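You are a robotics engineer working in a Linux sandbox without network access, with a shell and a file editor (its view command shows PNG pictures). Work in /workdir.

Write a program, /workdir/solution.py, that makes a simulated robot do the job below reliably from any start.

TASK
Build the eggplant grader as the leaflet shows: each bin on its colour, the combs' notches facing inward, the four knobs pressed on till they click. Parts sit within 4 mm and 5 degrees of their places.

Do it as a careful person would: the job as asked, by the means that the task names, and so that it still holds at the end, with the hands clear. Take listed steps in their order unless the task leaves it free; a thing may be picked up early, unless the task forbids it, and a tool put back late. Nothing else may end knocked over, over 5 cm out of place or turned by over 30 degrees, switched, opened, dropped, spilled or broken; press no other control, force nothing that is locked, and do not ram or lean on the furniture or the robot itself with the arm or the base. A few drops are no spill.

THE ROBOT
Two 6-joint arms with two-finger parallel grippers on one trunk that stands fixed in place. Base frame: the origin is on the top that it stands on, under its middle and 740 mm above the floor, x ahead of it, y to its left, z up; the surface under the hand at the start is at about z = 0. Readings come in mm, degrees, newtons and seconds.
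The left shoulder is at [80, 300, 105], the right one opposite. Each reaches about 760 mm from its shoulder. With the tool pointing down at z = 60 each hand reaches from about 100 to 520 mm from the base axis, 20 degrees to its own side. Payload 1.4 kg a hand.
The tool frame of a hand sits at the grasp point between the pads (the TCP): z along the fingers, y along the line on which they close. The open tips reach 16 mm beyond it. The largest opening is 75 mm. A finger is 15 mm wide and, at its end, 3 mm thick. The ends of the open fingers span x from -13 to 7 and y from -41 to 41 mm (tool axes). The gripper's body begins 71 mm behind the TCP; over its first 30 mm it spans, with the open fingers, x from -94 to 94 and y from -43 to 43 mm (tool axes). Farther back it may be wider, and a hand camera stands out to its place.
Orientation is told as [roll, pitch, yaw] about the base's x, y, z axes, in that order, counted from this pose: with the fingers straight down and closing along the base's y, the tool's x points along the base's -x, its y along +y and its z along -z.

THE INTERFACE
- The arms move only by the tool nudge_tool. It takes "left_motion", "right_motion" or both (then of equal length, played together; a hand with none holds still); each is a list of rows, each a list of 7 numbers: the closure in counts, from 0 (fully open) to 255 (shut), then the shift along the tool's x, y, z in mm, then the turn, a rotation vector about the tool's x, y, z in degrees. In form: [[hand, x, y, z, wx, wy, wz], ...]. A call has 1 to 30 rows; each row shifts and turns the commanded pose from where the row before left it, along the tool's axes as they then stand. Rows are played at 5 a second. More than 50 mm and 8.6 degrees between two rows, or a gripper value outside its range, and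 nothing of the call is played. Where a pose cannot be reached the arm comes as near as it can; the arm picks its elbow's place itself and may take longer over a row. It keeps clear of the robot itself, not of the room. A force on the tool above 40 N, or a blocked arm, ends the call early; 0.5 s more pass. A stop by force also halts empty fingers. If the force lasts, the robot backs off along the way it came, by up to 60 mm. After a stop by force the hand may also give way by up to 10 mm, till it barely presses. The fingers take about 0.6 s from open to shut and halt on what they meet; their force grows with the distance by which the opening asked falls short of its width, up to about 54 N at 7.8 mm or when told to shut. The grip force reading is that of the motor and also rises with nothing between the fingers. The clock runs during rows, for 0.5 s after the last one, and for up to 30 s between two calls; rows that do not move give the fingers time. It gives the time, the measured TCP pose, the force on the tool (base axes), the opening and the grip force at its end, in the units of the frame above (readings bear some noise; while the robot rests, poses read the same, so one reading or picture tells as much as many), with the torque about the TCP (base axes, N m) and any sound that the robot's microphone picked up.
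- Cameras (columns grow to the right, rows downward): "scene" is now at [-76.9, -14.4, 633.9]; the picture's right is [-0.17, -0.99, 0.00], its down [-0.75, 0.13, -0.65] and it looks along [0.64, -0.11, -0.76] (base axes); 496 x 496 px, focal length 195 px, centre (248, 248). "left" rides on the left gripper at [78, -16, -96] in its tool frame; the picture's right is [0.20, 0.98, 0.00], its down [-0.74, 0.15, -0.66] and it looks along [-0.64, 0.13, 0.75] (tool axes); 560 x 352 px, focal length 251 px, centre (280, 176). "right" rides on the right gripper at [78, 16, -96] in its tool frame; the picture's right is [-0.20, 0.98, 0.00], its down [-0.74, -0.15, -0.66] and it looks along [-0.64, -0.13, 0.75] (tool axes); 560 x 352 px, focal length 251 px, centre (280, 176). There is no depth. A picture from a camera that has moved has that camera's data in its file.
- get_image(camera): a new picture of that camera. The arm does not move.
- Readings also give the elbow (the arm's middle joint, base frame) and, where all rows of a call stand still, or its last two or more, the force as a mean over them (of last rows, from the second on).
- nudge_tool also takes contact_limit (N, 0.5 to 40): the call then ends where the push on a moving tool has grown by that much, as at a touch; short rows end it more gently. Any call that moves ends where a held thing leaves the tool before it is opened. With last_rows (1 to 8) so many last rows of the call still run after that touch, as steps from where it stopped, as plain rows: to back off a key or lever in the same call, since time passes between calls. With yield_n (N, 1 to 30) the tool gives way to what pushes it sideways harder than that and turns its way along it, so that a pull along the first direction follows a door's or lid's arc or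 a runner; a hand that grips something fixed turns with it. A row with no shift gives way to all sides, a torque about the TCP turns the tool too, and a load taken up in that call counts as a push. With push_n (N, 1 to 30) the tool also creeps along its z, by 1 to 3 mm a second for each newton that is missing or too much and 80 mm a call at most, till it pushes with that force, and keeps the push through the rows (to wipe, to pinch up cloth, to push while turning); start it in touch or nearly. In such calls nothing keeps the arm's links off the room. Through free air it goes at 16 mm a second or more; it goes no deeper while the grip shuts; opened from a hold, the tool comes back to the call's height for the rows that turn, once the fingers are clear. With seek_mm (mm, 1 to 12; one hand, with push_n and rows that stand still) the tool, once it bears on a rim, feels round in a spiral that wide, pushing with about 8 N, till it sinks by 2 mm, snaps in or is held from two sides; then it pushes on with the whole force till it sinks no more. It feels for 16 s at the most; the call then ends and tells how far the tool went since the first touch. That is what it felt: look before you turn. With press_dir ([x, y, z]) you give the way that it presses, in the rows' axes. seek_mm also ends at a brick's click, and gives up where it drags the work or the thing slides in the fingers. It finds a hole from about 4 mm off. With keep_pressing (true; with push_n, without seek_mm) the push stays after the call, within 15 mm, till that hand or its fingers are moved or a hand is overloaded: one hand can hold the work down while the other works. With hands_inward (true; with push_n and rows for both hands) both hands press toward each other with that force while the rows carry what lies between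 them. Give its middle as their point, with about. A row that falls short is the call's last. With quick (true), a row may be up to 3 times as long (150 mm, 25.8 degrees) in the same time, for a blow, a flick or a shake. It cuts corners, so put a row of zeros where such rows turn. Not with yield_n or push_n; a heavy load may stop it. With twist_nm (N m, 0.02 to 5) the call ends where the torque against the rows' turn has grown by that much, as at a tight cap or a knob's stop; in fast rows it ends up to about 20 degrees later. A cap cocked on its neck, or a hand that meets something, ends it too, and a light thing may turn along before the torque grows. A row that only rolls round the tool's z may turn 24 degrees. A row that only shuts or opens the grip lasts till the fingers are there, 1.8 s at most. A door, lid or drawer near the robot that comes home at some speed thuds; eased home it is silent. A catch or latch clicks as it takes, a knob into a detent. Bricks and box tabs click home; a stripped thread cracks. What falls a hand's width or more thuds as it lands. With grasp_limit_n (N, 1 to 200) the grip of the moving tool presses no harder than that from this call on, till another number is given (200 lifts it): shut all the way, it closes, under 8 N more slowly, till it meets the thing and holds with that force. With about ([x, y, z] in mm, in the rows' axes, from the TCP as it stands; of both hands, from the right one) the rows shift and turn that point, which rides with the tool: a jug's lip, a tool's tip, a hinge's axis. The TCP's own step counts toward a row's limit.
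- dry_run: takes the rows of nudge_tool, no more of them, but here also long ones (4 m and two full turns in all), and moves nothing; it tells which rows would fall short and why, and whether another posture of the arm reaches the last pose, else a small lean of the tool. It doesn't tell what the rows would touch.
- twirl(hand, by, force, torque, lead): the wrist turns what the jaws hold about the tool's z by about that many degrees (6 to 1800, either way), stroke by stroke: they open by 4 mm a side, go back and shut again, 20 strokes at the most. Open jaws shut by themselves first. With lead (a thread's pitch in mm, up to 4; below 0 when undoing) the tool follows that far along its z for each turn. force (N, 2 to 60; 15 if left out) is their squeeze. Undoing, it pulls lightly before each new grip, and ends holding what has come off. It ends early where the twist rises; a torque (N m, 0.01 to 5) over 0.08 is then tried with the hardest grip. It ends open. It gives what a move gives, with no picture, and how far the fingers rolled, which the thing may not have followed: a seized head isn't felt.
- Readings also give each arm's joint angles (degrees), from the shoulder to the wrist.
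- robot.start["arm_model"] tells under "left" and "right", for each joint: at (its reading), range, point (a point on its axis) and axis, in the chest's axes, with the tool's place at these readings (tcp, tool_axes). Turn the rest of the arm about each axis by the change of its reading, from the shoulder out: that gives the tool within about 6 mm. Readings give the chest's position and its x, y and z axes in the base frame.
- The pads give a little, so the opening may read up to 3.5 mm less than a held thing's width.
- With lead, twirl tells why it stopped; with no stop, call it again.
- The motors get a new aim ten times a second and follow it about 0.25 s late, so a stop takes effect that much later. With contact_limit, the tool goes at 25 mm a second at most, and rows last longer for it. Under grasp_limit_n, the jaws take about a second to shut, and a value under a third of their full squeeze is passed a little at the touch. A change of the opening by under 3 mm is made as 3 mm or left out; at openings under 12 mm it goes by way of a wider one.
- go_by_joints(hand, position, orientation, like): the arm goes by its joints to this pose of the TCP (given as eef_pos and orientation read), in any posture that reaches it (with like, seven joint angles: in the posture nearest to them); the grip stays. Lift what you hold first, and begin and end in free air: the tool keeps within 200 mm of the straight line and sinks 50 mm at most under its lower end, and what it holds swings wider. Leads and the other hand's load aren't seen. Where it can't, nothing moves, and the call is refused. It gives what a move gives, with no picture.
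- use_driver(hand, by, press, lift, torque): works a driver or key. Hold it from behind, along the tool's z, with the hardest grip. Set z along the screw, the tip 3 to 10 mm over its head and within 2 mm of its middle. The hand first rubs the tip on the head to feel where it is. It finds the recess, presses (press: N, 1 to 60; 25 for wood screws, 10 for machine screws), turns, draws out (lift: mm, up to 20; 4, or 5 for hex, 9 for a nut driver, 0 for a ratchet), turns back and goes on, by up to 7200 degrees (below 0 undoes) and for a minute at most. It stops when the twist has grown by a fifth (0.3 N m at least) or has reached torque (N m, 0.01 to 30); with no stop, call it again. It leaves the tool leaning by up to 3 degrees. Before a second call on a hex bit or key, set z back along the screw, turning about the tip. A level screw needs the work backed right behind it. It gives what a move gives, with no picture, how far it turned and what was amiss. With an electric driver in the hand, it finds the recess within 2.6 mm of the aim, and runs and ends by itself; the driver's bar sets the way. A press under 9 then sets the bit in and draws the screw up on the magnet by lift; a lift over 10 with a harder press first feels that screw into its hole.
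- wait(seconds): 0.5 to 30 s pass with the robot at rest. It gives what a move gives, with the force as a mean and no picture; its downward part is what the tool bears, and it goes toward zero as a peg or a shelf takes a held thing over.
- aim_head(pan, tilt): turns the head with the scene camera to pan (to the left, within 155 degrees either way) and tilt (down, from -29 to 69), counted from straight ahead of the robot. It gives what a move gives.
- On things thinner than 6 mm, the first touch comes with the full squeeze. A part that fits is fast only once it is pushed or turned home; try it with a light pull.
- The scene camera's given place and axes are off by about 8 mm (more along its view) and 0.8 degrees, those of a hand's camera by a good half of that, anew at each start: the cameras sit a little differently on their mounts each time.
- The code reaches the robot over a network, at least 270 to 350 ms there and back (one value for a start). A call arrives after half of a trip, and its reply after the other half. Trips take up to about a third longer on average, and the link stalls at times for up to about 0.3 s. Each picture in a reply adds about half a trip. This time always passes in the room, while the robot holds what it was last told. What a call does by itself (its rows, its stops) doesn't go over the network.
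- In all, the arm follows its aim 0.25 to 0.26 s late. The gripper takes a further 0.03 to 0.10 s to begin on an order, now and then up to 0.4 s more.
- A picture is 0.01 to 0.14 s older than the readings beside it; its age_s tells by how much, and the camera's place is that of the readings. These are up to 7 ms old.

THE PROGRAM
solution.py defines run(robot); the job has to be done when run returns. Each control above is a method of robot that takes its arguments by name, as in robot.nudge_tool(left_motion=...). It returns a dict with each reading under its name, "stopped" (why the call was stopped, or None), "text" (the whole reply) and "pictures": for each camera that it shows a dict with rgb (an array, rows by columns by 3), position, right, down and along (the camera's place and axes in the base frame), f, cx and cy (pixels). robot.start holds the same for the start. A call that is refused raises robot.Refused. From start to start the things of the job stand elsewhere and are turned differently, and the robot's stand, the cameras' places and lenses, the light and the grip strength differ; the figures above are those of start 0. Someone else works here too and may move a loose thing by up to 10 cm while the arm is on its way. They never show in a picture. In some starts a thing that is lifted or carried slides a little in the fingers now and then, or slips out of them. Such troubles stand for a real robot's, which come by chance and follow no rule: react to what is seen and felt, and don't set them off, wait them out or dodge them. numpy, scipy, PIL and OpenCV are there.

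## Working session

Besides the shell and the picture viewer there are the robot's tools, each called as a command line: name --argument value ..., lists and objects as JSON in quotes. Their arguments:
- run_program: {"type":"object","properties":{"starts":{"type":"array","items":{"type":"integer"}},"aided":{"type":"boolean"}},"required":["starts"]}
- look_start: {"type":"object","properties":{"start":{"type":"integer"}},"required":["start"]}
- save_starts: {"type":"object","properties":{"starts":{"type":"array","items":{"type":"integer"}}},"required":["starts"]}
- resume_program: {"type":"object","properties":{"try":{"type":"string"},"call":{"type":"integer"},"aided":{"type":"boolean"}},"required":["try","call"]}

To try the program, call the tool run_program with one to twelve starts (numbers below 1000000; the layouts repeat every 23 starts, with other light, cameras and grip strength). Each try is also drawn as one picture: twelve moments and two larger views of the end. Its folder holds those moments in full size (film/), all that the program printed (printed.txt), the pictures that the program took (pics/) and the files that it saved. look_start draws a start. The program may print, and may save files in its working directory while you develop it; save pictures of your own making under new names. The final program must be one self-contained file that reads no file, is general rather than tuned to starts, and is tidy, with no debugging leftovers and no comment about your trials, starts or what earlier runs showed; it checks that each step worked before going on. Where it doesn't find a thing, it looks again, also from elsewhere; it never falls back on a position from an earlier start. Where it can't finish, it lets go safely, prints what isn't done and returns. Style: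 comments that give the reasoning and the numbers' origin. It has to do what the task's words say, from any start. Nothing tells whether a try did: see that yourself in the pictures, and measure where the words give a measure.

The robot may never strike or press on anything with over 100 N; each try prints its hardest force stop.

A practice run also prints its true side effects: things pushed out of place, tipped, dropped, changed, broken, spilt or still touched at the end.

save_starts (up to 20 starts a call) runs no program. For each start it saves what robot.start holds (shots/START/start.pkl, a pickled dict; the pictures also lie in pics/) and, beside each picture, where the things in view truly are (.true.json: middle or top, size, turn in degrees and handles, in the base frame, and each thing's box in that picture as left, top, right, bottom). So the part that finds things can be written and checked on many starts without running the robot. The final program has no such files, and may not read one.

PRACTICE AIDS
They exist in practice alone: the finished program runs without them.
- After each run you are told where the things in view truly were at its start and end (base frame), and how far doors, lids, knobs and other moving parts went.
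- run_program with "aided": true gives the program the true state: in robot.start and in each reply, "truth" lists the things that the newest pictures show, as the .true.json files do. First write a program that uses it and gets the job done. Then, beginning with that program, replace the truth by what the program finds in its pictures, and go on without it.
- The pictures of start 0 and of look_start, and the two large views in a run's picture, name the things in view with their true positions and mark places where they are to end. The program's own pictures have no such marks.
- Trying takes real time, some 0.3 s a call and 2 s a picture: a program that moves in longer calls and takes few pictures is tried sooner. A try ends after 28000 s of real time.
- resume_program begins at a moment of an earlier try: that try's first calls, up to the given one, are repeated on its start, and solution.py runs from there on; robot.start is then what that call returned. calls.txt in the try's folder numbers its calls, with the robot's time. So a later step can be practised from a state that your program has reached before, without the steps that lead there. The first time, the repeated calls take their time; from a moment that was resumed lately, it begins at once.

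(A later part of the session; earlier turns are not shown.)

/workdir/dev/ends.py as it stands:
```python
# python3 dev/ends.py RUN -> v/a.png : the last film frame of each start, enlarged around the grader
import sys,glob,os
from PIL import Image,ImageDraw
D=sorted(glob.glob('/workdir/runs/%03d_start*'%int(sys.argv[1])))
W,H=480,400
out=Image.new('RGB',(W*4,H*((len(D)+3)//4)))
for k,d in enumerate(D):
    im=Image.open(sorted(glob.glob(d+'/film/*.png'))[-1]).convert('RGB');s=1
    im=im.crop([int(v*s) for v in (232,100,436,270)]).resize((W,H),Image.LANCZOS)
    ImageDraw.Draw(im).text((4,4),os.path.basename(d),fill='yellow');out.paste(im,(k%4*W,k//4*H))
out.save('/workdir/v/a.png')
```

run_program --starts '[181,184,186,187,188,189,190,191,192,193,194,195]'

```text
start 181: the program ran to its end; ended at 1619 s after 743 calls; force stops 0; side effects: none; picture: runs/059_start181/film.png
truly, at the start (base frame, mm): grader base middle [355.0, -102.0, 16.0], turned -90.0 degrees; size bin middle [286.0, -410.0, 20.0], turned -97.0 degrees; size bin middle [362.0, -321.0, 20.0], turned -88.0 degrees; size bin middle [182.0, -565.0, 20.0], turned 68.0 degrees; size bin middle [560.0, -459.0, 20.0], turned 70.0 degrees; tall comb middle [299.0, 182.0, 72.0], turned -84.0 degrees; keeper bar middle [342.0, 247.0, 7.0], turned -87.0 degrees; short comb middle [305.0, 129.0, 60.0], turned -84.0 degrees; keeper bar middle [303.0, 372.0, 7.0], turned 35.0 degrees; grading rod middle [534.0, 276.0, 18.0], turned 157.0 degrees; grading rod middle [562.0, 264.0, 18.0], turned 157.0 degrees; grading rod middle [591.0, 252.0, 18.0], turned 157.0 degrees; grading rod middle [619.0, 239.0, 18.0], turned 157.0 degrees; push knob middle [509.0, -252.0, 9.0],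 turned 110.0 degrees; push knob middle [446.0, -520.0, 9.0], turned -61.0 degrees; push knob middle [142.0, -204.0, 9.0], turned -145.0 degrees
truly, at the end (base frame, mm): grader base middle [355.0, -102.0, 16.0], turned -90.0 degrees; size bin middle [356.0, -11.0, 32.0], turned -90.0 degrees; size bin middle [356.0, -72.0, 32.0], turned -90.0 degrees; size bin middle [354.0, -134.0, 32.0], turned -90.0 degrees; size bin middle [357.0, -193.0, 32.0], turned 90.0 degrees; tall comb middle [355.0, 37.0, 76.0], turned -90.0 degrees; keeper bar middle [355.0, -241.0, 99.0], turned 90.0 degrees; short comb middle [355.0, -241.0, 64.0], turned -90.0 degrees; keeper bar middle [356.0, 37.0, 124.0], turned 90.0 degrees; grading rod middle [374.0, -102.0, 97.0], turned 12.0 degrees; grading rod middle [416.0, -102.0, 97.0], turned 11.0 degrees; grading rod middle [293.0, -104.0, 97.0], turned -1.0 degrees; grading rod middle [334.0, -103.0, 97.0], turned 3.0 degrees; push knob middle [449.0, -241.0, 116.0], turned 108.0 degrees; push knob middle [261.0, 37.0, 141.0], turned -12.0 degrees; push knob middle [449.0, 37.0, 141.0], turned -11.0 degrees
the fingers missed the knob; trying anew
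the hand does not get to the knob; trying anew
the hand does not get to the knob; trying anew
the grader is built

start 184: the program ran to its end; ended at 1575 s after 711 calls; force stops 0; side effects: none; picture: runs/059_start184/film.png
truly, at the start (base frame, mm): grader base middle [340.0, -113.0, 16.0], turned -90.0 degrees; size bin middle [221.0, -436.0, 20.0], turned 83.0 degrees; size bin middle [313.0, -337.0, 20.0], turned -99.0 degrees; size bin middle [372.0, -554.0, 20.0], turned -86.0 degrees; size bin middle [535.0, -525.0, 20.0], turned 28.0 degrees; tall comb middle [294.0, 179.0, 72.0], turned -82.0 degrees; keeper bar middle [291.0, 252.0, 7.0], turned -93.0 degrees; short comb middle [302.0, 125.0, 60.0], turned -82.0 degrees; keeper bar middle [228.0, 321.0, 7.0], turned 79.0 degrees; grading rod middle [522.0, 238.0, 18.0], turned 176.0 degrees; grading rod middle [553.0, 236.0, 18.0], turned 176.0 degrees; grading rod middle [584.0, 234.0, 18.0], turned 176.0 degrees; grading rod middle [615.0, 232.0, 18.0], turned 176.0 degrees; push knob middle [490.0, -319.0, 9.0], turned 126.0 degrees; push knob middle [240.0, -563.0, 9.0], turned 131.0 degrees; push knob middle [489.0, -131.0, 9.0], turned 65.0 degrees
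truly, at the end (base frame, mm): grader base middle [340.0, -113.0, 16.0], turned -90.0 degrees; size bin middle [340.0, -21.0, 32.0], turned 90.0 degrees; size bin middle [340.0, -83.0, 32.0], turned -90.0 degrees; size bin middle [341.0, -144.0, 32.0], turned 90.0 degrees; size bin middle [342.0, -204.0, 32.0], turned 90.0 degrees; tall comb middle [339.0, 26.0, 76.0], turned -90.0 degrees; keeper bar middle [339.0, 25.0, 124.0], turned -90.0 degrees; short comb middle [342.0, -253.0, 64.0], turned -90.0 degrees; keeper bar middle [341.0, -253.0, 99.0], turned -89.0 degrees; grading rod middle [279.0, -116.0, 97.0], turned 0.0 degrees; grading rod middle [360.0, -114.0, 97.0], turned 151.0 degrees; grading rod middle [320.0, -113.0, 98.0], turned 149.0 degrees; grading rod middle [402.0, -115.0, 97.0], turned 9.0 degrees; push knob middle [248.0, -253.0, 116.0], turned 98.0 degrees; push knob middle [436.0, -252.0, 116.0], turned 178.0 degrees; push knob middle [245.0, 25.0, 141.0], turned -23.0 degrees
the grader is built

start 186: the program ran to its end; ended at 1543 s after 709 calls; force stops 0; side effects: none; picture: runs/059_start186/film.png
truly, at the start (base frame, mm): grader base middle [313.0, -98.0, 16.0], turned -94.0 degrees; size bin middle [441.0, -473.0, 20.0], turned -4.0 degrees; size bin middle [213.0, -344.0, 20.0], turned -81.0 degrees; size bin middle [313.0, -545.0, 20.0], turned 172.0 degrees; size bin middle [611.0, -484.0, 20.0], turned 21.0 degrees; tall comb middle [302.0, 173.0, 72.0], turned -87.0 degrees; keeper bar middle [349.0, 231.0, 7.0], turned -86.0 degrees; short comb middle [304.0, 119.0, 60.0], turned -87.0 degrees; keeper bar middle [306.0, 357.0, 7.0], turned 38.0 degrees; grading rod middle [548.0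, 238.0, 18.0], turned 173.0 degrees; grading rod middle [579.0, 234.0, 18.0], turned 173.0 degrees; grading rod middle [610.0, 230.0, 18.0], turned 173.0 degrees; grading rod middle [640.0, 226.0, 18.0], turned 173.0 degrees; push knob middle [465.0, -348.0, 9.0], turned 174.0 degrees; push knob middle [410.0, -324.0, 9.0], turned -148.0 degrees; comb holder middle [303.0, 146.0, 11.0], turned -87.0 degrees
truly, at the end (base frame, mm): grader base middle [313.0, -98.0, 16.0], turned -94.0 degrees; size bin middle [319.0, -7.0, 32.0], turned 86.0 degrees; size bin middle [315.0, -68.0, 32.0], turned -94.0 degrees; size bin middle [310.0, -128.0, 32.0], turned -94.0 degrees; size bin middle [306.0, -189.0, 32.0], turned 86.0 degrees; tall comb middle [322.0, 41.0, 76.0], turned -94.0 degrees; keeper bar middle [322.0, 42.0, 124.0], turned -94.0 degrees; short comb middle [304.0, -237.0, 64.0], turned -94.0 degrees; keeper bar middle [304.0, -237.0, 99.0], turned -94.0 degrees; grading rod middle [251.0, -96.0, 97.0], turned 21.0 degrees; grading rod middle [293.0, -98.0, 97.0], turned -1.0 degrees; grading rod middle [334.0, -101.0, 97.0], turned 1.0 degrees; grading rod middle [374.0, -104.0, 97.0], turned 173.0 degrees; push knob middle [228.0, 47.0, 141.0], turned -175.0 degrees; push knob middle [210.0, -231.0, 116.0], turned 142.0 degrees; push knob middle [416.0, 35.0, 141.0], turned -177.0 degrees
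the grader is built

start 187: the program ran to its end; ended at 1605 s after 737 calls; force stops 0; side effects: none; picture: runs/059_start187/film.png
truly, at the start (base frame, mm): grader base middle [363.0, -64.0, 16.0], turned -89.0 degrees; size bin middle [210.0, -381.0, 20.0], turned -77.0 degrees; size bin middle [318.0, -284.0, 20.0], turned -86.0 degrees; size bin middle [272.0, -534.0, 20.0], turned 79.0 degrees; size bin middle [625.0, -414.0, 20.0], turned 130.0 degrees; tall comb middle [327.0, 214.0, 72.0], turned -87.0 degrees; keeper bar middle [247.0, 330.0, 7.0], turned -95.0 degrees; short comb middle [330.0, 160.0, 60.0], turned -87.0 degrees; keeper bar middle [402.0, 375.0, 7.0], turned -6.0 degrees; grading rod middle [507.0, 316.0, 18.0], turned 165.0 degrees; grading rod middle [537.0, 308.0, 18.0], turned 165.0 degrees; grading rod middle [567.0, 299.0, 18.0], turned 165.0 degrees; grading rod middle [596.0, 291.0, 18.0], turned 165.0 degrees; push knob middle [471.0, -329.0, 9.0], turned -174.0 degrees; push knob middle [474.0, -268.0, 9.0], turned 105.0 degrees; push knob middle [507.0, -175.0, 9.0], turned -90.0 degrees
truly, at the end (base frame, mm): grader base middle [363.0, -64.0, 16.0], turned -89.0 degrees; size bin middle [362.0, 26.0, 32.0], turned -89.0 degrees; size bin middle [363.0, -33.0, 32.0], turned -89.0 degrees; size bin middle [363.0, -92.0, 32.0], turned -89.0 degrees; size bin middle [364.0, -156.0, 32.0], turned -89.0 degrees; tall comb middle [361.0, 75.0, 76.0], turned -89.0 degrees; keeper bar middle [366.0, -202.0, 99.0], turned 92.0 degrees; short comb middle [367.0, -203.0, 64.0], turned -89.0 degrees; keeper bar middle [361.0, 75.0, 124.0], turned -89.0 degrees; grading rod middle [302.0, -67.0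, 97.0], turned 0.0 degrees; grading rod middle [344.0, -64.0, 97.0], turned 5.0 degrees; grading rod middle [384.0, -64.0, 97.0], turned 9.0 degrees; grading rod middle [425.0, -61.0, 98.0], turned 13.0 degrees; push knob middle [267.0, 73.0, 141.0], turned 158.0 degrees; push knob middle [273.0, -205.0, 116.0], turned 93.0 degrees; push knob middle [455.0, 78.0, 141.0], turned 106.0 degrees
the hand does not get to the white comb; trying anew
the grader is built

start 188: the program ran to its end; ended at 1498 s after 732 calls; force stops 0; side effects: none; picture: runs/059_start188/film.png
truly, at the start (base frame, mm): grader base middle [335.0, -107.0, 16.0], turned -95.0 degrees; size bin middle [202.0, -417.0, 20.0], turned -103.0 degrees; size bin middle [301.0, -325.0, 20.0], turned -89.0 degrees; size bin middle [295.0, -506.0, 20.0], turned -91.0 degrees; size bin middle [585.0, -515.0, 20.0], turned -154.0 degrees; tall comb middle [333.0, 185.0, 72.0], turned -83.0 degrees; keeper bar middle [280.0, 255.0, 7.0], turned -83.0 degrees; short comb middle [339.0, 131.0, 60.0], turned -83.0 degrees; keeper bar middle [295.0, 385.0, 7.0], turned -70.0 degrees; grading rod middle [519.0, 234.0, 18.0], turned -177.0 degrees; grading rod middle [550.0, 236.0, 18.0], turned -177.0 degrees; grading rod middle [580.0, 237.0, 18.0], turned -177.0 degrees; grading rod middle [611.0, 239.0, 18.0], turned -177.0 degrees; push knob middle [312.0, -424.0, 9.0], turned -30.0 degrees; push knob middle [420.0, -539.0, 9.0], turned -128.0 degrees; push knob middle [509.0, -188.0, 9.0], turned -76.0 degrees
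truly, at the end (base frame, mm): grader base middle [335.0, -107.0, 16.0], turned -95.0 degrees; size bin middle [343.0, -16.0, 32.0], turned -95.0 degrees; size bin middle [339.0, -76.0, 32.0], turned -95.0 degrees; size bin middle [332.0, -137.0, 32.0], turned 85.0 degrees; size bin middle [329.0, -197.0, 32.0], turned -95.0 degrees; tall comb middle [348.0, 32.0, 76.0], turned -95.0 degrees; keeper bar middle [347.0, 33.0, 124.0], turned -95.0 degrees; short comb middle [324.0, -245.0, 64.0], turned -95.0 degrees; keeper bar middle [324.0, -246.0, 99.0], turned 85.0 degrees; grading rod middle [274.0, -103.0, 97.0], turned 20.0 degrees; grading rod middle [357.0, -108.0, 98.0], turned 146.0 degrees; grading rod middle [316.0, -106.0, 97.0], turned 143.0 degrees; grading rod middle [397.0, -111.0, 97.0], turned 149.0 degrees; push knob middle [254.0, 40.0, 141.0], turned -63.0 degrees; push knob middle [418.0, -253.0, 116.0], turned -62.0 degrees; push knob middle [441.0, 24.0, 141.0], turned -142.0 degrees
the grader is built

start 189: the program ran to its end; ended at 1499 s after 683 calls; force stops 0; side effects: none; picture: runs/059_start189/film.png
truly, at the start (base frame, mm): grader base middle [349.0, -101.0, 16.0], turned -91.0 degrees; size bin middle [286.0, -411.0, 20.0], turned -87.0 degrees; size bin middle [278.0, -311.0, 20.0], turned -90.0 degrees; size bin middle [539.0, -557.0, 20.0], turned -156.0 degrees; size bin middle [261.0, -539.0, 20.0], turned 103.0 degrees; tall comb middle [319.0, 187.0, 72.0], turned -89.0 degrees; keeper bar middle [339.0, 343.0, 7.0], turned 70.0 degrees; short comb middle [320.0, 133.0, 60.0], turned -89.0 degrees; keeper bar middle [344.0, 259.0, 7.0], turned 83.0 degrees; grading rod middle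 [518.0, 220.0, 18.0], turned -173.0 degrees; grading rod middle [549.0, 223.0, 18.0], turned -173.0 degrees; grading rod middle [580.0, 227.0, 18.0], turned -173.0 degrees; grading rod middle [611.0, 230.0, 18.0], turned -173.0 degrees; push knob middle [434.0, -378.0, 9.0], turned 165.0 degrees; push knob middle [457.0, -310.0, 9.0], turned -9.0 degrees; push knob middle [178.0, -66.0, 9.0], turned 71.0 degrees
truly, at the end (base frame, mm): grader base middle [349.0, -101.0, 16.0], turned -91.0 degrees; size bin middle [351.0, -9.0, 32.0], turned -91.0 degrees; size bin middle [350.0, -70.0, 32.0], turned -91.0 degrees; size bin middle [348.0, -131.0, 32.0], turned -91.0 degrees; size bin middle [346.0, -195.0, 32.0], turned -91.0 degrees; tall comb middle [350.0, 38.0, 76.0], turned -91.0 degrees; keeper bar middle [350.0, 38.0, 124.0], turned 90.0 degrees; short comb middle [348.0, -240.0, 64.0], turned -91.0 degrees; keeper bar middle [348.0, -240.0, 99.0], turned -91.0 degrees; grading rod middle [369.0, -101.0, 97.0], turned 32.0 degrees; grading rod middle [329.0, -101.0, 97.0], turned 147.0 degrees; grading rod middle [287.0, -102.0, 97.0], turned 25.0 degrees; grading rod middle [410.0, -103.0, 97.0], turned 155.0 degrees; push knob middle [442.0, -241.0, 116.0], turned 120.0 degrees; push knob middle [254.0, -239.0, 116.0], turned 98.0 degrees; push knob middle [256.0, 39.0, 141.0], turned 56.0 degrees
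the grader is built

start 190: the program ran to its end; ended at 1565 s after 711 calls; force stops 0; side effects: none; picture: runs/059_start190/film.png
truly, at the start (base frame, mm): grader base middle [309.0, -105.0, 16.0], turned -89.0 degrees; size bin middle [254.0, -433.0, 20.0], turned -81.0 degrees; size bin middle [215.0, -327.0, 20.0], turned 79.0 degrees; size bin middle [466.0, -570.0, 20.0], turned -151.0 degrees; size bin middle [525.0, -433.0, 20.0], turned -90.0 degrees; tall comb middle [306.0, 169.0, 72.0], turned -85.0 degrees; keeper bar middle [328.0, 234.0, 7.0], turned -90.0 degrees; short comb middle [311.0, 115.0, 60.0], turned -85.0 degrees; keeper bar middle [335.0, 369.0, 7.0], turned -151.0 degrees; grading rod middle [497.0, 284.0, 18.0], turned 164.0 degrees; grading rod middle [526.0, 276.0, 18.0], turned 164.0 degrees; grading rod middle [556.0, 267.0, 18.0], turned 164.0 degrees; grading rod middle [586.0, 259.0, 18.0], turned 164.0 degrees; push knob middle [213.0, -535.0, 9.0], turned 34.0 degrees; push knob middle [461.0, -41.0, 9.0], turned -130.0 degrees; push knob middle [493.0, -228.0, 9.0], turned -137.0 degrees
truly, at the end (base frame, mm): grader base middle [309.0, -105.0, 16.0], turned -89.0 degrees; size bin middle [308.0, -14.0, 32.0], turned -89.0 degrees; size bin middle [308.0, -74.0, 32.0], turned -89.0 degrees; size bin middle [310.0, -134.0, 32.0], turned -89.0 degrees; size bin middle [310.0, -196.0, 32.0], turned 91.0 degrees; tall comb middle [307.0, 35.0, 76.0], turned -89.0 degrees; keeper bar middle [311.0, -244.0, 99.0], turned 91.0 degrees; short comb middle [311.0, -244.0, 64.0], turned -89.0 degrees; keeper bar middle [307.0, 35.0, 124.0], turned 91.0 degrees; grading rod middle [371.0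, -103.0, 97.0], turned 17.0 degrees; grading rod middle [288.0, -107.0, 97.0], turned 4.0 degrees; grading rod middle [248.0, -108.0, 97.0], turned 0.0 degrees; grading rod middle [329.0, -104.0, 97.0], turned 14.0 degrees; push knob middle [405.0, -242.0, 116.0], turned 63.0 degrees; push knob middle [401.0, 36.0, 141.0], turned -25.0 degrees; push knob middle [213.0, 33.0, 141.0], turned -167.0 degrees
truly, parts that move: desk fan vanes turns from 0 (shut) to 180 (open) degrees: 0 at the start, 0 to 0 on the way, 0 at the end
the keeper bar slipped out; trying anew
the keeper bar slipped out; trying anew
the grader is built

start 191: the program ran to its end; ended at 1609 s after 731 calls; force stops 0; side effects: none; picture: runs/059_start191/film.png
truly, at the start (base frame, mm): grader base middle [341.0, -21.0, 16.0], turned -88.0 degrees; size bin middle [242.0, -351.0, 20.0], turned -90.0 degrees; size bin middle [209.0, -273.0, 20.0], turned 89.0 degrees; size bin middle [115.0, -482.0, 20.0], turned -79.0 degrees; size bin middle [478.0, -429.0, 20.0], turned -100.0 degrees; tall comb middle [292.0, 263.0, 72.0], turned -87.0 degrees; keeper bar middle [295.0, 330.0, 7.0], turned -83.0 degrees; short comb middle [295.0, 209.0, 60.0], turned -87.0 degrees; keeper bar middle [163.0, 451.0, 7.0], turned -122.0 degrees; grading rod middle [498.0, 325.0, 18.0], turned -167.0 degrees; grading rod middle [528.0, 333.0, 18.0], turned -167.0 degrees; grading rod middle [558.0, 340.0, 18.0], turned -167.0 degrees; grading rod middle [588.0, 347.0, 18.0], turned -167.0 degrees; push knob middle [461.0, -272.0, 9.0], turned 13.0 degrees; push knob middle [363.0, -381.0, 9.0], turned 17.0 degrees; push knob middle [416.0, -237.0, 9.0], turned 178.0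 degrees
truly, at the end (base frame, mm): grader base middle [341.0, -21.0, 16.0], turned -88.0 degrees; size bin middle [337.0, 70.0, 32.0], turned -88.0 degrees; size bin middle [340.0, 8.0, 32.0], turned -88.0 degrees; size bin middle [344.0, -52.0, 32.0], turned 92.0 degrees; size bin middle [344.0, -113.0, 32.0], turned -88.0 degrees; tall comb middle [336.0, 118.0, 76.0], turned -88.0 degrees; keeper bar middle [335.0, 118.0, 124.0], turned -89.0 degrees; short comb middle [345.0, -161.0, 64.0], turned -88.0 degrees; keeper bar middle [345.0, -161.0, 99.0], turned 92.0 degrees; grading rod middle [279.0, -26.0, 97.0], turned 146.0 degrees; grading rod middle [321.0, -23.0, 97.0], turned 170.0 degrees; grading rod middle [360.0, -20.0, 98.0], turned 68.0 degrees; grading rod middle [401.0, -20.0, 97.0], turned 157.0 degrees; push knob middle [430.0, 121.0, 141.0], turned 12.0 degrees; push knob middle [439.0, -158.0, 116.0], turned 31.0 degrees; push knob middle [242.0, 115.0, 141.0], turned 122.0 degrees
the grader is built

start 192: the program ran to its end; ended at 1637 s after 753 calls; force stops 0; side effects: none; picture: runs/059_start192/film.png
truly, at the start (base frame, mm): grader base middle [305.0, -102.0, 16.0], turned -90.0 degrees; size bin middle [218.0, -404.0, 20.0], turned -87.0 degrees; size bin middle [249.0, -318.0, 20.0], turned -90.0 degrees; size bin middle [317.0, -588.0, 20.0], turned -3.0 degrees; size bin middle [498.0, -463.0, 20.0], turned -107.0 degrees; tall comb middle [276.0, 182.0, 72.0], turned -83.0 degrees; keeper bar middle [304.0, 251.0, 7.0], turned -84.0 degrees; short comb middle [283.0, 128.0, 60.0], turned -83.0 degrees; keeper bar middle [314.0, 366.0, 7.0], turned -78.0 degrees; grading rod middle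 [453.0, 220.0, 18.0], turned 180.0 degrees; grading rod middle [484.0, 220.0, 18.0], turned 180.0 degrees; grading rod middle [515.0, 220.0, 18.0], turned 180.0 degrees; grading rod middle [546.0, 220.0, 18.0], turned 180.0 degrees; push knob middle [369.0, -361.0, 9.0], turned 122.0 degrees; push knob middle [384.0, -419.0, 9.0], turned 86.0 degrees; push knob middle [409.0, -575.0, 9.0], turned 22.0 degrees
truly, at the end (base frame, mm): grader base middle [305.0, -102.0, 16.0], turned -90.0 degrees; size bin middle [305.0, -11.0, 32.0], turned -90.0 degrees; size bin middle [305.0, -71.0, 32.0], turned -90.0 degrees; size bin middle [307.0, -132.0, 32.0], turned 90.0 degrees; size bin middle [304.0, -193.0, 32.0], turned -90.0 degrees; tall comb middle [305.0, 37.0, 76.0], turned -90.0 degrees; keeper bar middle [305.0, -242.0, 99.0], turned 90.0 degrees; short comb middle [305.0, -241.0, 64.0], turned -90.0 degrees; keeper bar middle [304.0, 37.0, 124.0], turned -90.0 degrees; grading rod middle [324.0, -103.0, 97.0], turned 32.0 degrees; grading rod middle [366.0, -101.0, 97.0], turned 155.0 degrees; grading rod middle [243.0, -104.0, 97.0], turned 144.0 degrees; grading rod middle [285.0, -103.0, 97.0], turned 148.0 degrees; push knob middle [399.0, 37.0, 141.0], turned 79.0 degrees; push knob middle [211.0, 37.0, 141.0], turned 143.0 degrees; push knob middle [399.0, -241.0, 116.0], turned 126.0 degrees
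the grader is built

start 193: the program ran to its end; ended at 2681 s after 1305 calls; force stops 0; side effects: none; picture: runs/059_start193/film.png
truly, at the start (base frame, mm): grader base middle [216.0, 4.0, 16.0], turned 91.0 degrees; size bin middle [266.0, -319.0, 20.0], turned -82.0 degrees; size bin middle [282.0, -214.0, 20.0], turned -87.0 degrees; size bin middle [226.0, -468.0, 20.0], turned 118.0 degrees; size bin middle [527.0, -414.0, 20.0], turned 154.0 degrees; tall comb middle [273.0, 282.0, 72.0], turned -81.0 degrees; keeper bar middle [330.0, 343.0, 7.0], turned -90.0 degrees; short comb middle [280.0, 229.0, 60.0], turned -81.0 degrees; keeper bar middle [276.0, 400.0, 7.0], turned 86.0 degrees; grading rod middle [574.0, 351.0, 18.0], turned 155.0 degrees; grading rod middle [602.0, 338.0, 18.0], turned 155.0 degrees; grading rod middle [630.0, 325.0, 18.0], turned 155.0 degrees; grading rod middle [658.0, 312.0, 18.0], turned 155.0 degrees; push knob middle [446.0, 64.0, 9.0], turned -88.0 degrees; push knob middle [460.0, -264.0, 9.0], turned 173.0 degrees; push knob middle [424.0, -200.0, 9.0], turned 124.0 degrees
truly, at the end (base frame, mm): grader base middle [216.0, 4.0, 16.0], turned 91.0 degrees; size bin middle [217.0, -88.0, 32.0], turned 91.0 degrees; size bin middle [217.0, -25.0, 32.0], turned -89.0 degrees; size bin middle [217.0, 36.0, 32.0], turned 91.0 degrees; size bin middle [213.0, 95.0, 32.0], turned -89.0 degrees; tall comb middle [218.0, -135.0, 76.0], turned 91.0 degrees; keeper bar middle [218.0, -135.0, 124.0], turned 91.0 degrees; short comb middle [214.0, 144.0, 64.0], turned 91.0 degrees; keeper bar middle [214.0, 143.0, 99.0], turned 91.0 degrees; grading rod middle [154.0, 6.0, 97.0], turned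 -3.0 degrees; grading rod middle [195.0, 6.0, 97.0], turned -8.0 degrees; grading rod middle [278.0, 8.0, 97.0], turned -16.0 degrees; grading rod middle [237.0, 7.0, 97.0], turned -11.0 degrees; push knob middle [308.0, 145.0, 116.0], turned -116.0 degrees; push knob middle [124.0, -137.0, 141.0], turned -153.0 degrees; push knob middle [312.0, -134.0, 141.0], turned -126.0 degrees
the yellow bin is not in its place
the yellow bin does not go into its place; trying anew
no way to take the green comb to its place; trying anew
no way to take the green comb to its place; trying anew
no way to take the green comb to its place; trying anew
no way to take the green comb to its place; trying anew
the knob does not click; trying anew
the grader is built

start 194: the program ran to its end; ended at 1559 s after 735 calls; force stops 0; side effects: none; picture: runs/059_start194/film.png
truly, at the start (base frame, mm): grader base middle [355.0, -102.0, 16.0], turned -90.0 degrees; size bin middle [295.0, -412.0, 20.0], turned -89.0 degrees; size bin middle [300.0, -336.0, 20.0], turned -91.0 degrees; size bin middle [524.0, -525.0, 20.0], turned -101.0 degrees; size bin middle [178.0, -558.0, 20.0], turned -158.0 degrees; tall comb middle [317.0, 166.0, 72.0], turned -83.0 degrees; keeper bar middle [313.0, 231.0, 7.0], turned -87.0 degrees; short comb middle [323.0, 112.0, 60.0], turned -83.0 degrees; keeper bar middle [295.0, 338.0, 7.0], turned 86.0 degrees; grading rod middle [528.0, 223.0, 18.0], turned -168.0 degrees; grading rod middle [558.0, 230.0, 18.0], turned -168.0 degrees; grading rod middle [588.0, 236.0, 18.0], turned -168.0 degrees; grading rod middle [619.0, 243.0, 18.0], turned -168.0 degrees; push knob middle [204.0, -45.0, 9.0], turned -128.0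 degrees; push knob middle [501.0, -280.0, 9.0], turned -7.0 degrees; push knob middle [510.0, -23.0, 9.0], turned -170.0 degrees
truly, at the end (base frame, mm): grader base middle [355.0, -102.0, 16.0], turned -90.0 degrees; size bin middle [356.0, -10.0, 32.0], turned -90.0 degrees; size bin middle [355.0, -72.0, 32.0], turned -90.0 degrees; size bin middle [356.0, -131.0, 32.0], turned -90.0 degrees; size bin middle [355.0, -195.0, 32.0], turned -90.0 degrees; tall comb middle [355.0, 37.0, 76.0], turned -90.0 degrees; keeper bar middle [355.0, 37.0, 124.0], turned -90.0 degrees; short comb middle [356.0, -241.0, 64.0], turned -90.0 degrees; keeper bar middle [356.0, -241.0, 99.0], turned -90.0 degrees; grading rod middle [375.0, -102.0, 97.0], turned 32.0 degrees; grading rod middle [294.0, -104.0, 97.0], turned 145.0 degrees; grading rod middle [416.0, -101.0, 97.0], turned 36.0 degrees; grading rod middle [336.0, -103.0, 97.0], turned 168.0 degrees; push knob middle [261.0, 37.0, 141.0], turned 143.0 degrees; push knob middle [450.0, -241.0, 116.0], turned -6.0 degrees; push knob middle [449.0, 37.0, 141.0], turned 116.0 degrees
the hand does not get to the white comb; trying anew
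the grader is built

start 195: the program ran to its end; ended at 1521 s after 714 calls; force stops 0; side effects: none; picture: runs/059_start195/film.png
truly, at the start (base frame, mm): grader base middle [320.0, -112.0, 16.0], turned -156.0 degrees; size bin middle [291.0, -403.0, 20.0], turned -92.0 degrees; size bin middle [300.0, -327.0, 20.0], turned -90.0 degrees; size bin middle [249.0, -570.0, 20.0], turned -19.0 degrees; size bin middle [574.0, -487.0, 20.0], turned -84.0 degrees; tall comb middle [316.0, 163.0, 72.0], turned -98.0 degrees; keeper bar middle [225.0, 248.0, 7.0], turned -85.0 degrees; short comb middle [309.0, 109.0, 60.0], turned -98.0 degrees; keeper bar middle [323.0, 329.0, 7.0], turned -93.0 degrees; grading rod middle [542.0, 248.0, 18.0], turned 175.0 degrees; grading rod middle [573.0, 246.0, 18.0], turned 175.0 degrees; grading rod middle [604.0, 243.0, 18.0], turned 175.0 degrees; grading rod middle [635.0, 240.0, 18.0], turned 175.0 degrees; push knob middle [420.0, -504.0, 9.0], turned 105.0 degrees; push knob middle [463.0, -365.0, 9.0], turned -94.0 degrees; push knob middle [424.0, -328.0, 9.0], turned -162.0 degrees
truly, at the end (base frame, mm): grader base middle [320.0, -112.0, 16.0], turned -156.0 degrees; size bin middle [405.0, -76.0, 32.0], turned -156.0 degrees; size bin middle [349.0, -99.0, 32.0], turned -156.0 degrees; size bin middle [293.0, -125.0, 32.0], turned -156.0 degrees; size bin middle [236.0, -150.0, 32.0], turned 24.0 degrees; tall comb middle [447.0, -55.0, 76.0], turned -156.0 degrees; keeper bar middle [193.0, -168.0, 99.0], turned -155.0 degrees; short comb middle [193.0, -169.0, 64.0], turned -156.0 degrees; keeper bar middle [446.0, -55.0, 124.0], turned -156.0 degrees; grading rod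 middle [327.0, -131.0, 97.0], turned -59.0 degrees; grading rod middle [310.0, -93.0, 97.0], turned -63.0 degrees; grading rod middle [292.0, -56.0, 97.0], turned -67.0 degrees; grading rod middle [346.0, -167.0, 97.0], turned -30.0 degrees; push knob middle [408.0, 31.0, 141.0], turned -95.0 degrees; push knob middle [232.0, -254.0, 116.0], turned -10.0 degrees; push knob middle [486.0, -141.0, 141.0], turned 134.0 degrees
the grader is built
```

```bash
cd /workdir; python3 dev/ends.py 59; python3 - <<'EOF'
import glob,json
fs=sorted(glob.glob('/workdir/runs/059_start193/pics/*.json'),key=lambda f:int(f.split('/')[-1].split('_')[0]))
out=[]
for f in fs:
    d=json.load(open(f)); n=f.split('/')[-1][:-5]
    if 'scene' in n: out.append(n[:-6]+'S')
print(out,len(fs),fs[-1])
EOF
```

```text
['000S', '009S', '014S', '060S'] 416 /workdir/runs/059_start193/pics/1373_left.json
```

View /workdir/v/a.png

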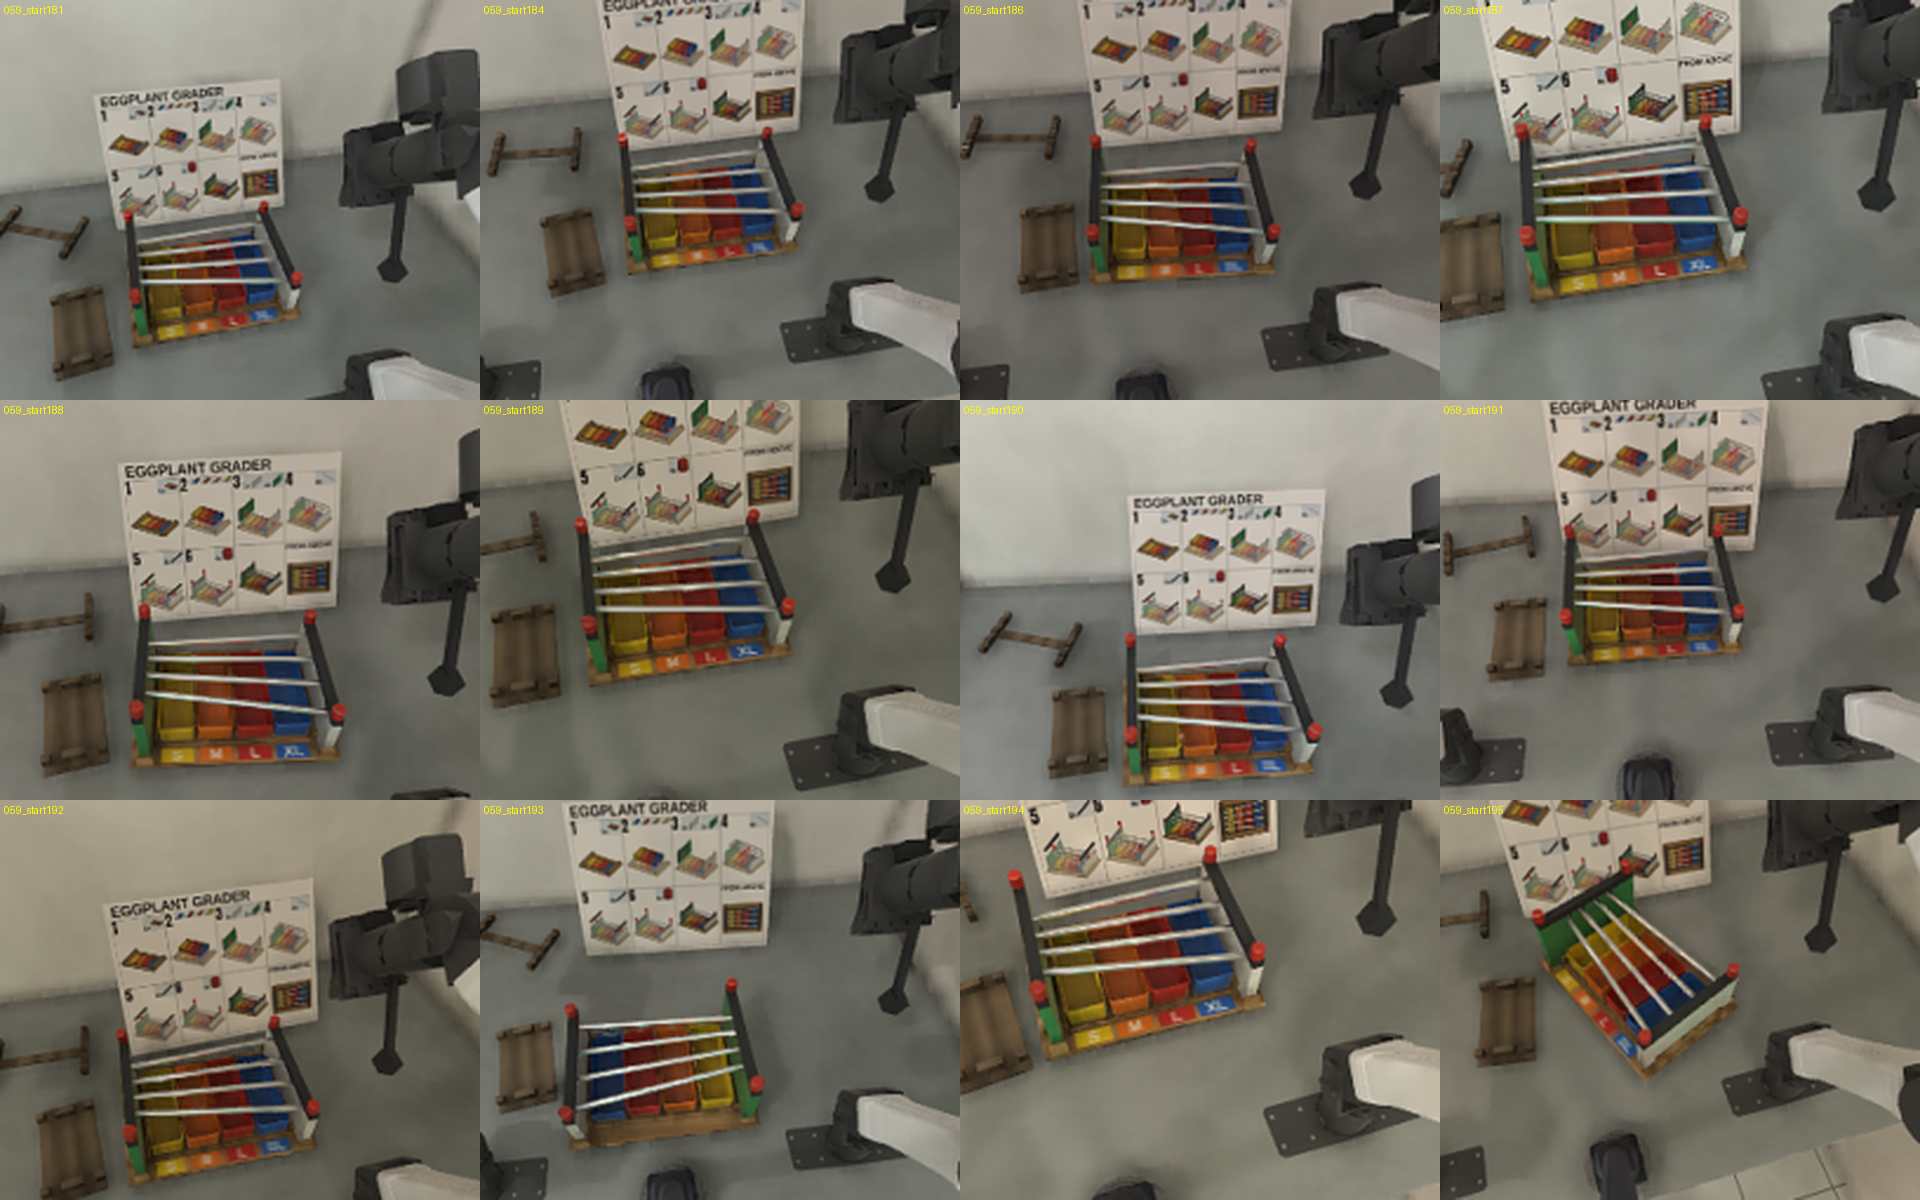

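```bash
cd /workdir && grep -n "def " dev/p70_plan.py | tr '\n' ';' ; sed -n '/    def ease/,$p' dev/p70_plan.py; python3 - <<'EOF'
import glob,json
fs=sorted(glob.glob('/workdir/runs/059_start193/pics/*.json'),key=lambda f:int(f.split('/')[-1].split('_')[0]))
out=[];last=None
for f in fs:
    d=json.load(open(f)); n=f.split('/')[-1][:-5]; p=[round(v/10) for v in d['position']]
    k=int(n.split('_')[0])
    if 330<k<800 and (not last or last[0]!=n[-4:] or max(abs(a-b) for a,b in zip(p,last[1]))>4): out.append('%s(%d,%d,%d)'%(n.replace('_right','R').replace('_left','L'),*p))
    last=(n[-4:],p)
print(' '.join(out))
EOF
```

```text
16:def above_table(arm, tools, opening):;23:    def __init__(self, world):;27:    def clearance(self, arm, q, *args, **options):;30:    def gaps(self, arm, q, opening=None, ignore=(), floor=0.0, others=None):;80:    def route(self, arm, goal, floor):;88:        def free(q):;92:        def passable(a, b):;122:    def way_out(self, arm, T, least):;132:    def _clear_ones(self, arm, q, **options):;136:    def views(self, arm, target, distances, unlike=(), **options):;150:    def blur(self, eye, thing, ends):;157:        def unsure(what, frame):;165:    def best_views(self, arm, targets, distances, thing, ends, besides=None, unlike=(), **options):;169:        def rated(q):;184:    def _strain(self, arm, tools, lift):;193:    def _crowding(self, arm, tools, part, opening, failures=()):;206:    def _taking(self, arm, part, T):;210:    def _costs(self, arm, part, taking, seat):;218:    def ease(self, part, T, seat):;221:    def direct(self, part, T, seat, failures=()):;244:    def free_spots(self, part, count):;255:    def put_down_spot(self, arm):;269:    def tip(self, part):;288:    def move(self, part, seat):;297:        def promise(spot):;    def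 ease(self, part, T, seat):
        return min(self._costs(arm, part, self._taking(arm, part, T), seat).min() for arm in self.world.arms)

    def direct(self, part, T, seat, failures=()):
        """The cheapest Move that takes a part from T to a seat in one grasp, or None.  It avoids grasps that have failed."""
        grips, moves = part.grips, []
        for arm in self.world.arms:
            taking = np.where(above_table(arm, T @ grips.poses, grips.wide), self._taking(arm, part, T), np.inf)
            costs = self._costs(arm, part, taking, seat)
            for grasp in (failed.grasp for failed in failures if failed and failed.arm is arm):
                costs += 3 * np.exp(-np.linalg.norm(grips.poses[:, :3, :3] - grasp[:3, :3], axis=(1, 2)) ** 2 / 0.2)
            usable = np.argsort(costs.min(0))[:min(np.isfinite(costs.min(0)).sum(), 250)]
            if not len(usable):
                continue
            costs = costs[:, usable] + self._crowding(arm, T @ grips.poses[usable], part, grips.wide, failures)
            best = np.argsort(costs, axis=None)[:min(np.isfinite(costs).sum(), 250)]
            if not len(best):
                continue
            alike, grasp = np.unravel_index(best, costs.shape)
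            there = seat.pose() @ grips.alike[alike] @ grips.poses[usable[grasp]]
            total = costs[alike, grasp] + self._crowding(arm, there, part, grips.loose)
            k = total.argmin()
            if np.isfinite(total[k]):
                moves.append(Move(total[k], arm, grips.poses[usable[grasp[k]]], grips.alike[alike[k]], seat))
        return min(moves, key=lambda move: move.cost, default=None)

    def free_spots(self, part, count):
        """Seats for a part on the table, with room around."""
        world, height = self.world, -part.shape.low[2]
        spots = np.array([flat(*v, height) for v in self.random.uniform([110, -480, 0], [540, 380, 360], (count, 3))])
        points = placed(spots, part.grips.outline)
        room = np.min([shape.distance(apply(inv(T), points), 40).min(1) for shape, T in
                       [(t.shape, t.pose()) for t in world.known() if t is not part] + [(world.stand, np.eye(4))]], 0)
        room = np.minimum(room, (np.array(FREE_AREA)[:, 1] - 30 - points[..., :2]).min((1, 2)))
        return [Seat([part], None, T, 0.0, [((0, 0, 0), None)], (12.0, 12.0))
                for T in spots[(room > 25) & (points[..., 0].min(1) > 40)]]

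    def put_down_spot(self, arm):
        """The nearest good Seat on the table for what the arm holds, or None.  It need not be upright there."""
        part, spots, costs = arm.held, [], []
        grasp, balls = inv(part.relative()), hand_balls(arm.name, part.grips.loose)
        for spot in self.free_spots(part, 1500):
            tilt = self.random.choice([0, 25, 60, 90, 120]) if part.topples else 0
            drop = max(1.5 - placed(spot.tilted(tilt, 0).T @ grasp, balls)[:, 2].min(), 0)      # the hand may reach below it
            spots.append(spot.tilted(tilt, drop))
            costs.append(tilt / 45 + drop / 3)
        tools = np.reshape([spot.T for spot in spots], (-1, 4, 4)) @ grasp
        costs = costs + self._strain(arm, tools, 35) + np.linalg.norm(tools[:, :3, 3] - arm.pose()[:3, 3], axis=1) / 200
        return next((spots[k] for k in np.argsort(costs)[:60] if np.isfinite(costs[k])
                     and np.isfinite(self._crowding(arm, tools[[k]], part, part.grips.loose))), None)

    def tip(self, part):
        """A Move that rolls a toppled part past its point of balance (45 degrees) and lets it fall on its foot,
        or else one that lays it on its side where that can be done.  The hand leans by 75 degrees at the most."""
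        T, options, takings = part.pose(), [], {}
        for arm in self.world.arms:
            costs = takings[arm] = self._taking(arm, part, T)
            tools = T @ part.grips.poses[np.isfinite(costs)]
            if len(tools):
                costs[np.isfinite(costs)] += self._crowding(arm, tools, part, part.grips.wide, part.failures)
        for spot in self.free_spots(part, 8000 // len(part.grips.alike)):
            tilt, drop = self.random.uniform([10, 1], [36, 10])
            tipped, laid = spot.tilted(tilt, drop), spot.tilted(90 + (T[2, 2] < -0.7) * tilt, drop / 2)
            for seat, later in ((tipped, 0), (laid, 6 + self.ease(part, spot.tilted(90, 0).T, tipped))):
                now = min(self._costs(arm, part, taking, seat).min() for arm, taking in takings.items())
                options.append((now + later + tilt / 15 + drop / 3, seat))
        options.sort(key=lambda pair: pair[0])
        moves = (self.direct(part, T, seat, part.failures) for cost, seat in options[:200] if np.isfinite(cost))
        return next(filter(None, moves), None)

    def move(self, part, seat):
        """The next Move toward a seat: there, or to a spot on the table from which it can be taken anew."""
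        if part.toppled():
            return self.tip(part)
        T = part.pose()
        best = self.direct(part, T, seat, part.failures)
        if best and best.cost < 6:
            return best

        def promise(spot):
            return self.ease(part, T, spot) + self.ease(part, spot.pose(), seat)

        spots = self.free_spots(part, 3000 if len(part.grips.alike) < 3 else 100)
        for hope, k in sorted((promise(spot), k) for k, spot in enumerate(spots))[:12]:
            if best and hope + 4 > best.cost:
                break
            first, second = self.direct(part, T, spots[k], part.failures), self.direct(part, spots[k].pose(), seat)
            if first and second and (not best or first.cost + second.cost + 4 < best.cost):
                best = first._replace(cost=first.cost + second.cost + 4)
        return best
343R(13,-17,21) 345R(13,-17,16) 459R(9,-23,23) 461R(9,-22,14) 474R(26,-24,24) 476R(12,-16,25) 479R(17,-35,25) 482R(27,-23,25) 486R(27,-32,18) 497R(14,-11,21) 499R(14,-11,16) 515R(8,-19,20) 517R(11,-10,21) 520L(17,14,23) 524R(15,-11,21) 527L(19,22,31) 530L(35,27,28) 532L(27,13,24) 536L(16,32,27) 538L(34,30,27) 540L(19,39,30) 542L(25,21,31) 545L(15,19,24) 548L(24,38,30) 552L(30,20,30) 554L(13,24,26) 556L(19,38,24) 559L(28,18,31) 561L(29,26,33) 567R(23,8,26) 571L(15,33,24) 574L(27,20,29) 577L(11,24,19) 586L(13,24,26) 590L(46,9,16) 607R(50,-21,14) 621R(8,-13,17) 624L(25,0,27) 626R(8,-12,16) 627L(25,0,27) 644R(6,-13,14) 645L(25,0,27) 650L(22,20,21) 664L(25,15,24) 667R(9,-6,25) 669L(25,15,22) 670R(8,-6,25) 688L(26,15,22) 689R(8,-6,25) 694L(10,9,21) 697R(12,4,21) 701L(52,28,16) 712L(11,8,24) 715R(33,-13,36) 717L(11,8,21) 718R(33,-13,36) 733L(11,9,21) 734R(33,-13,36) 741L(52,27,16) 754L(16,9,22) 756R(-2,-15,23) 758L(16,8,21) 759R(-2,-15,23) 772L(16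,9,21) 773R(-2,-15,23) 779L(56,20,14) 791L(26,12,22) 794R(37,-19,21) 796L(26,12,18) 797R(37,-19,21)
```

```bash
cd /workdir && cmp solution.py old/solution_ctx17b.py && echo same && wc -l solution.py && python3 -c "import ast;ast.parse(open('solution.py').read());print('parses')" && grep -nE "open\(|pickle|np\.load|truth|imwrite|\.save\(" solution.py | head; grep -niE "start [0-9]|run [0-9]|trial|earlier run|debug" solution.py | head; sed -n 1,60p solution.py
```

```text
same
3108 solution.py
parses
1546:        saved = best = self.save()
1551:                best = self.save()
1595:        saved = self.save()
1598:            first = self.save()
1601:            shaken, second = self.save(), self.measure(eye, things)
1738:        saved, shape = self.save(), part.shape
2992:        saved, seated = self.world.save(), []
"""Builds the eggplant grader in the leaflet's order: bins, combs, rods, keeper bars, knobs.

The parts have about 1 mm of play, while the arms are read a centimetre and some degrees off.  So one Kalman
filter holds the arms' errors and the pose of every thing, and each picture corrects it by fitting the things'
edges.  A part is taken with a grasp that works at both ends of its way, and goes in one end at a time while
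the other hand's camera watches.  Each step is checked by the fingers' opening, the force, a picture or the
click; what has slipped, fallen or been moved is searched for and taken anew.

Units: mm, degrees, newtons and seconds, in the robot's base frame unless told otherwise.
"""
import re
from collections import namedtuple
from contextlib import contextmanager, suppress
from copy import copy
from functools import lru_cache, partial
from itertools import cycle

import numpy as np
import cv2
from scipy.linalg import block_diag
from scipy.ndimage import gaussian_filter1d
from scipy.optimize import linear_sum_assignment
from scipy.sparse.csgraph import dijkstra
from scipy.spatial import ConvexHull
from scipy.spatial.distance import cdist
from scipy.spatial.transform import Rotation

# ---------------------------------------------------------------------------
# Poses (4 x 4 matrices, mm) and the arms' kinematics
# ---------------------------------------------------------------------------

DOWN = np.diag([-1.0, 1.0, -1.0])      # the tool's axes at orientation [0, 0, 0]
UP = np.array([0.0, 0.0, 1.0])
HANDS = ("left", "right")


def rot(axis, degrees):
    """Rotation matrix about "x", "y", "z" or a unit vector."""
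    if isinstance(axis, str):
        axis = np.eye(3)["xyz".index(axis)]
    return turn(np.asarray(axis, float) * degrees)


def pose(p=(0, 0, 0), R=None):
    T = np.eye(4)
    T[:3, 3] = p
    if R is not None:
        T[:3, :3] = R
    return T


def flat(x, y, yaw, z=0.0):
    """Pose of a thing that stands level."""
    return pose((x, y, z), rot("z", yaw))


def inv(T):
    return pose(-T[:3, :3].T @ T[:3, 3], T[:3, :3].T)
```

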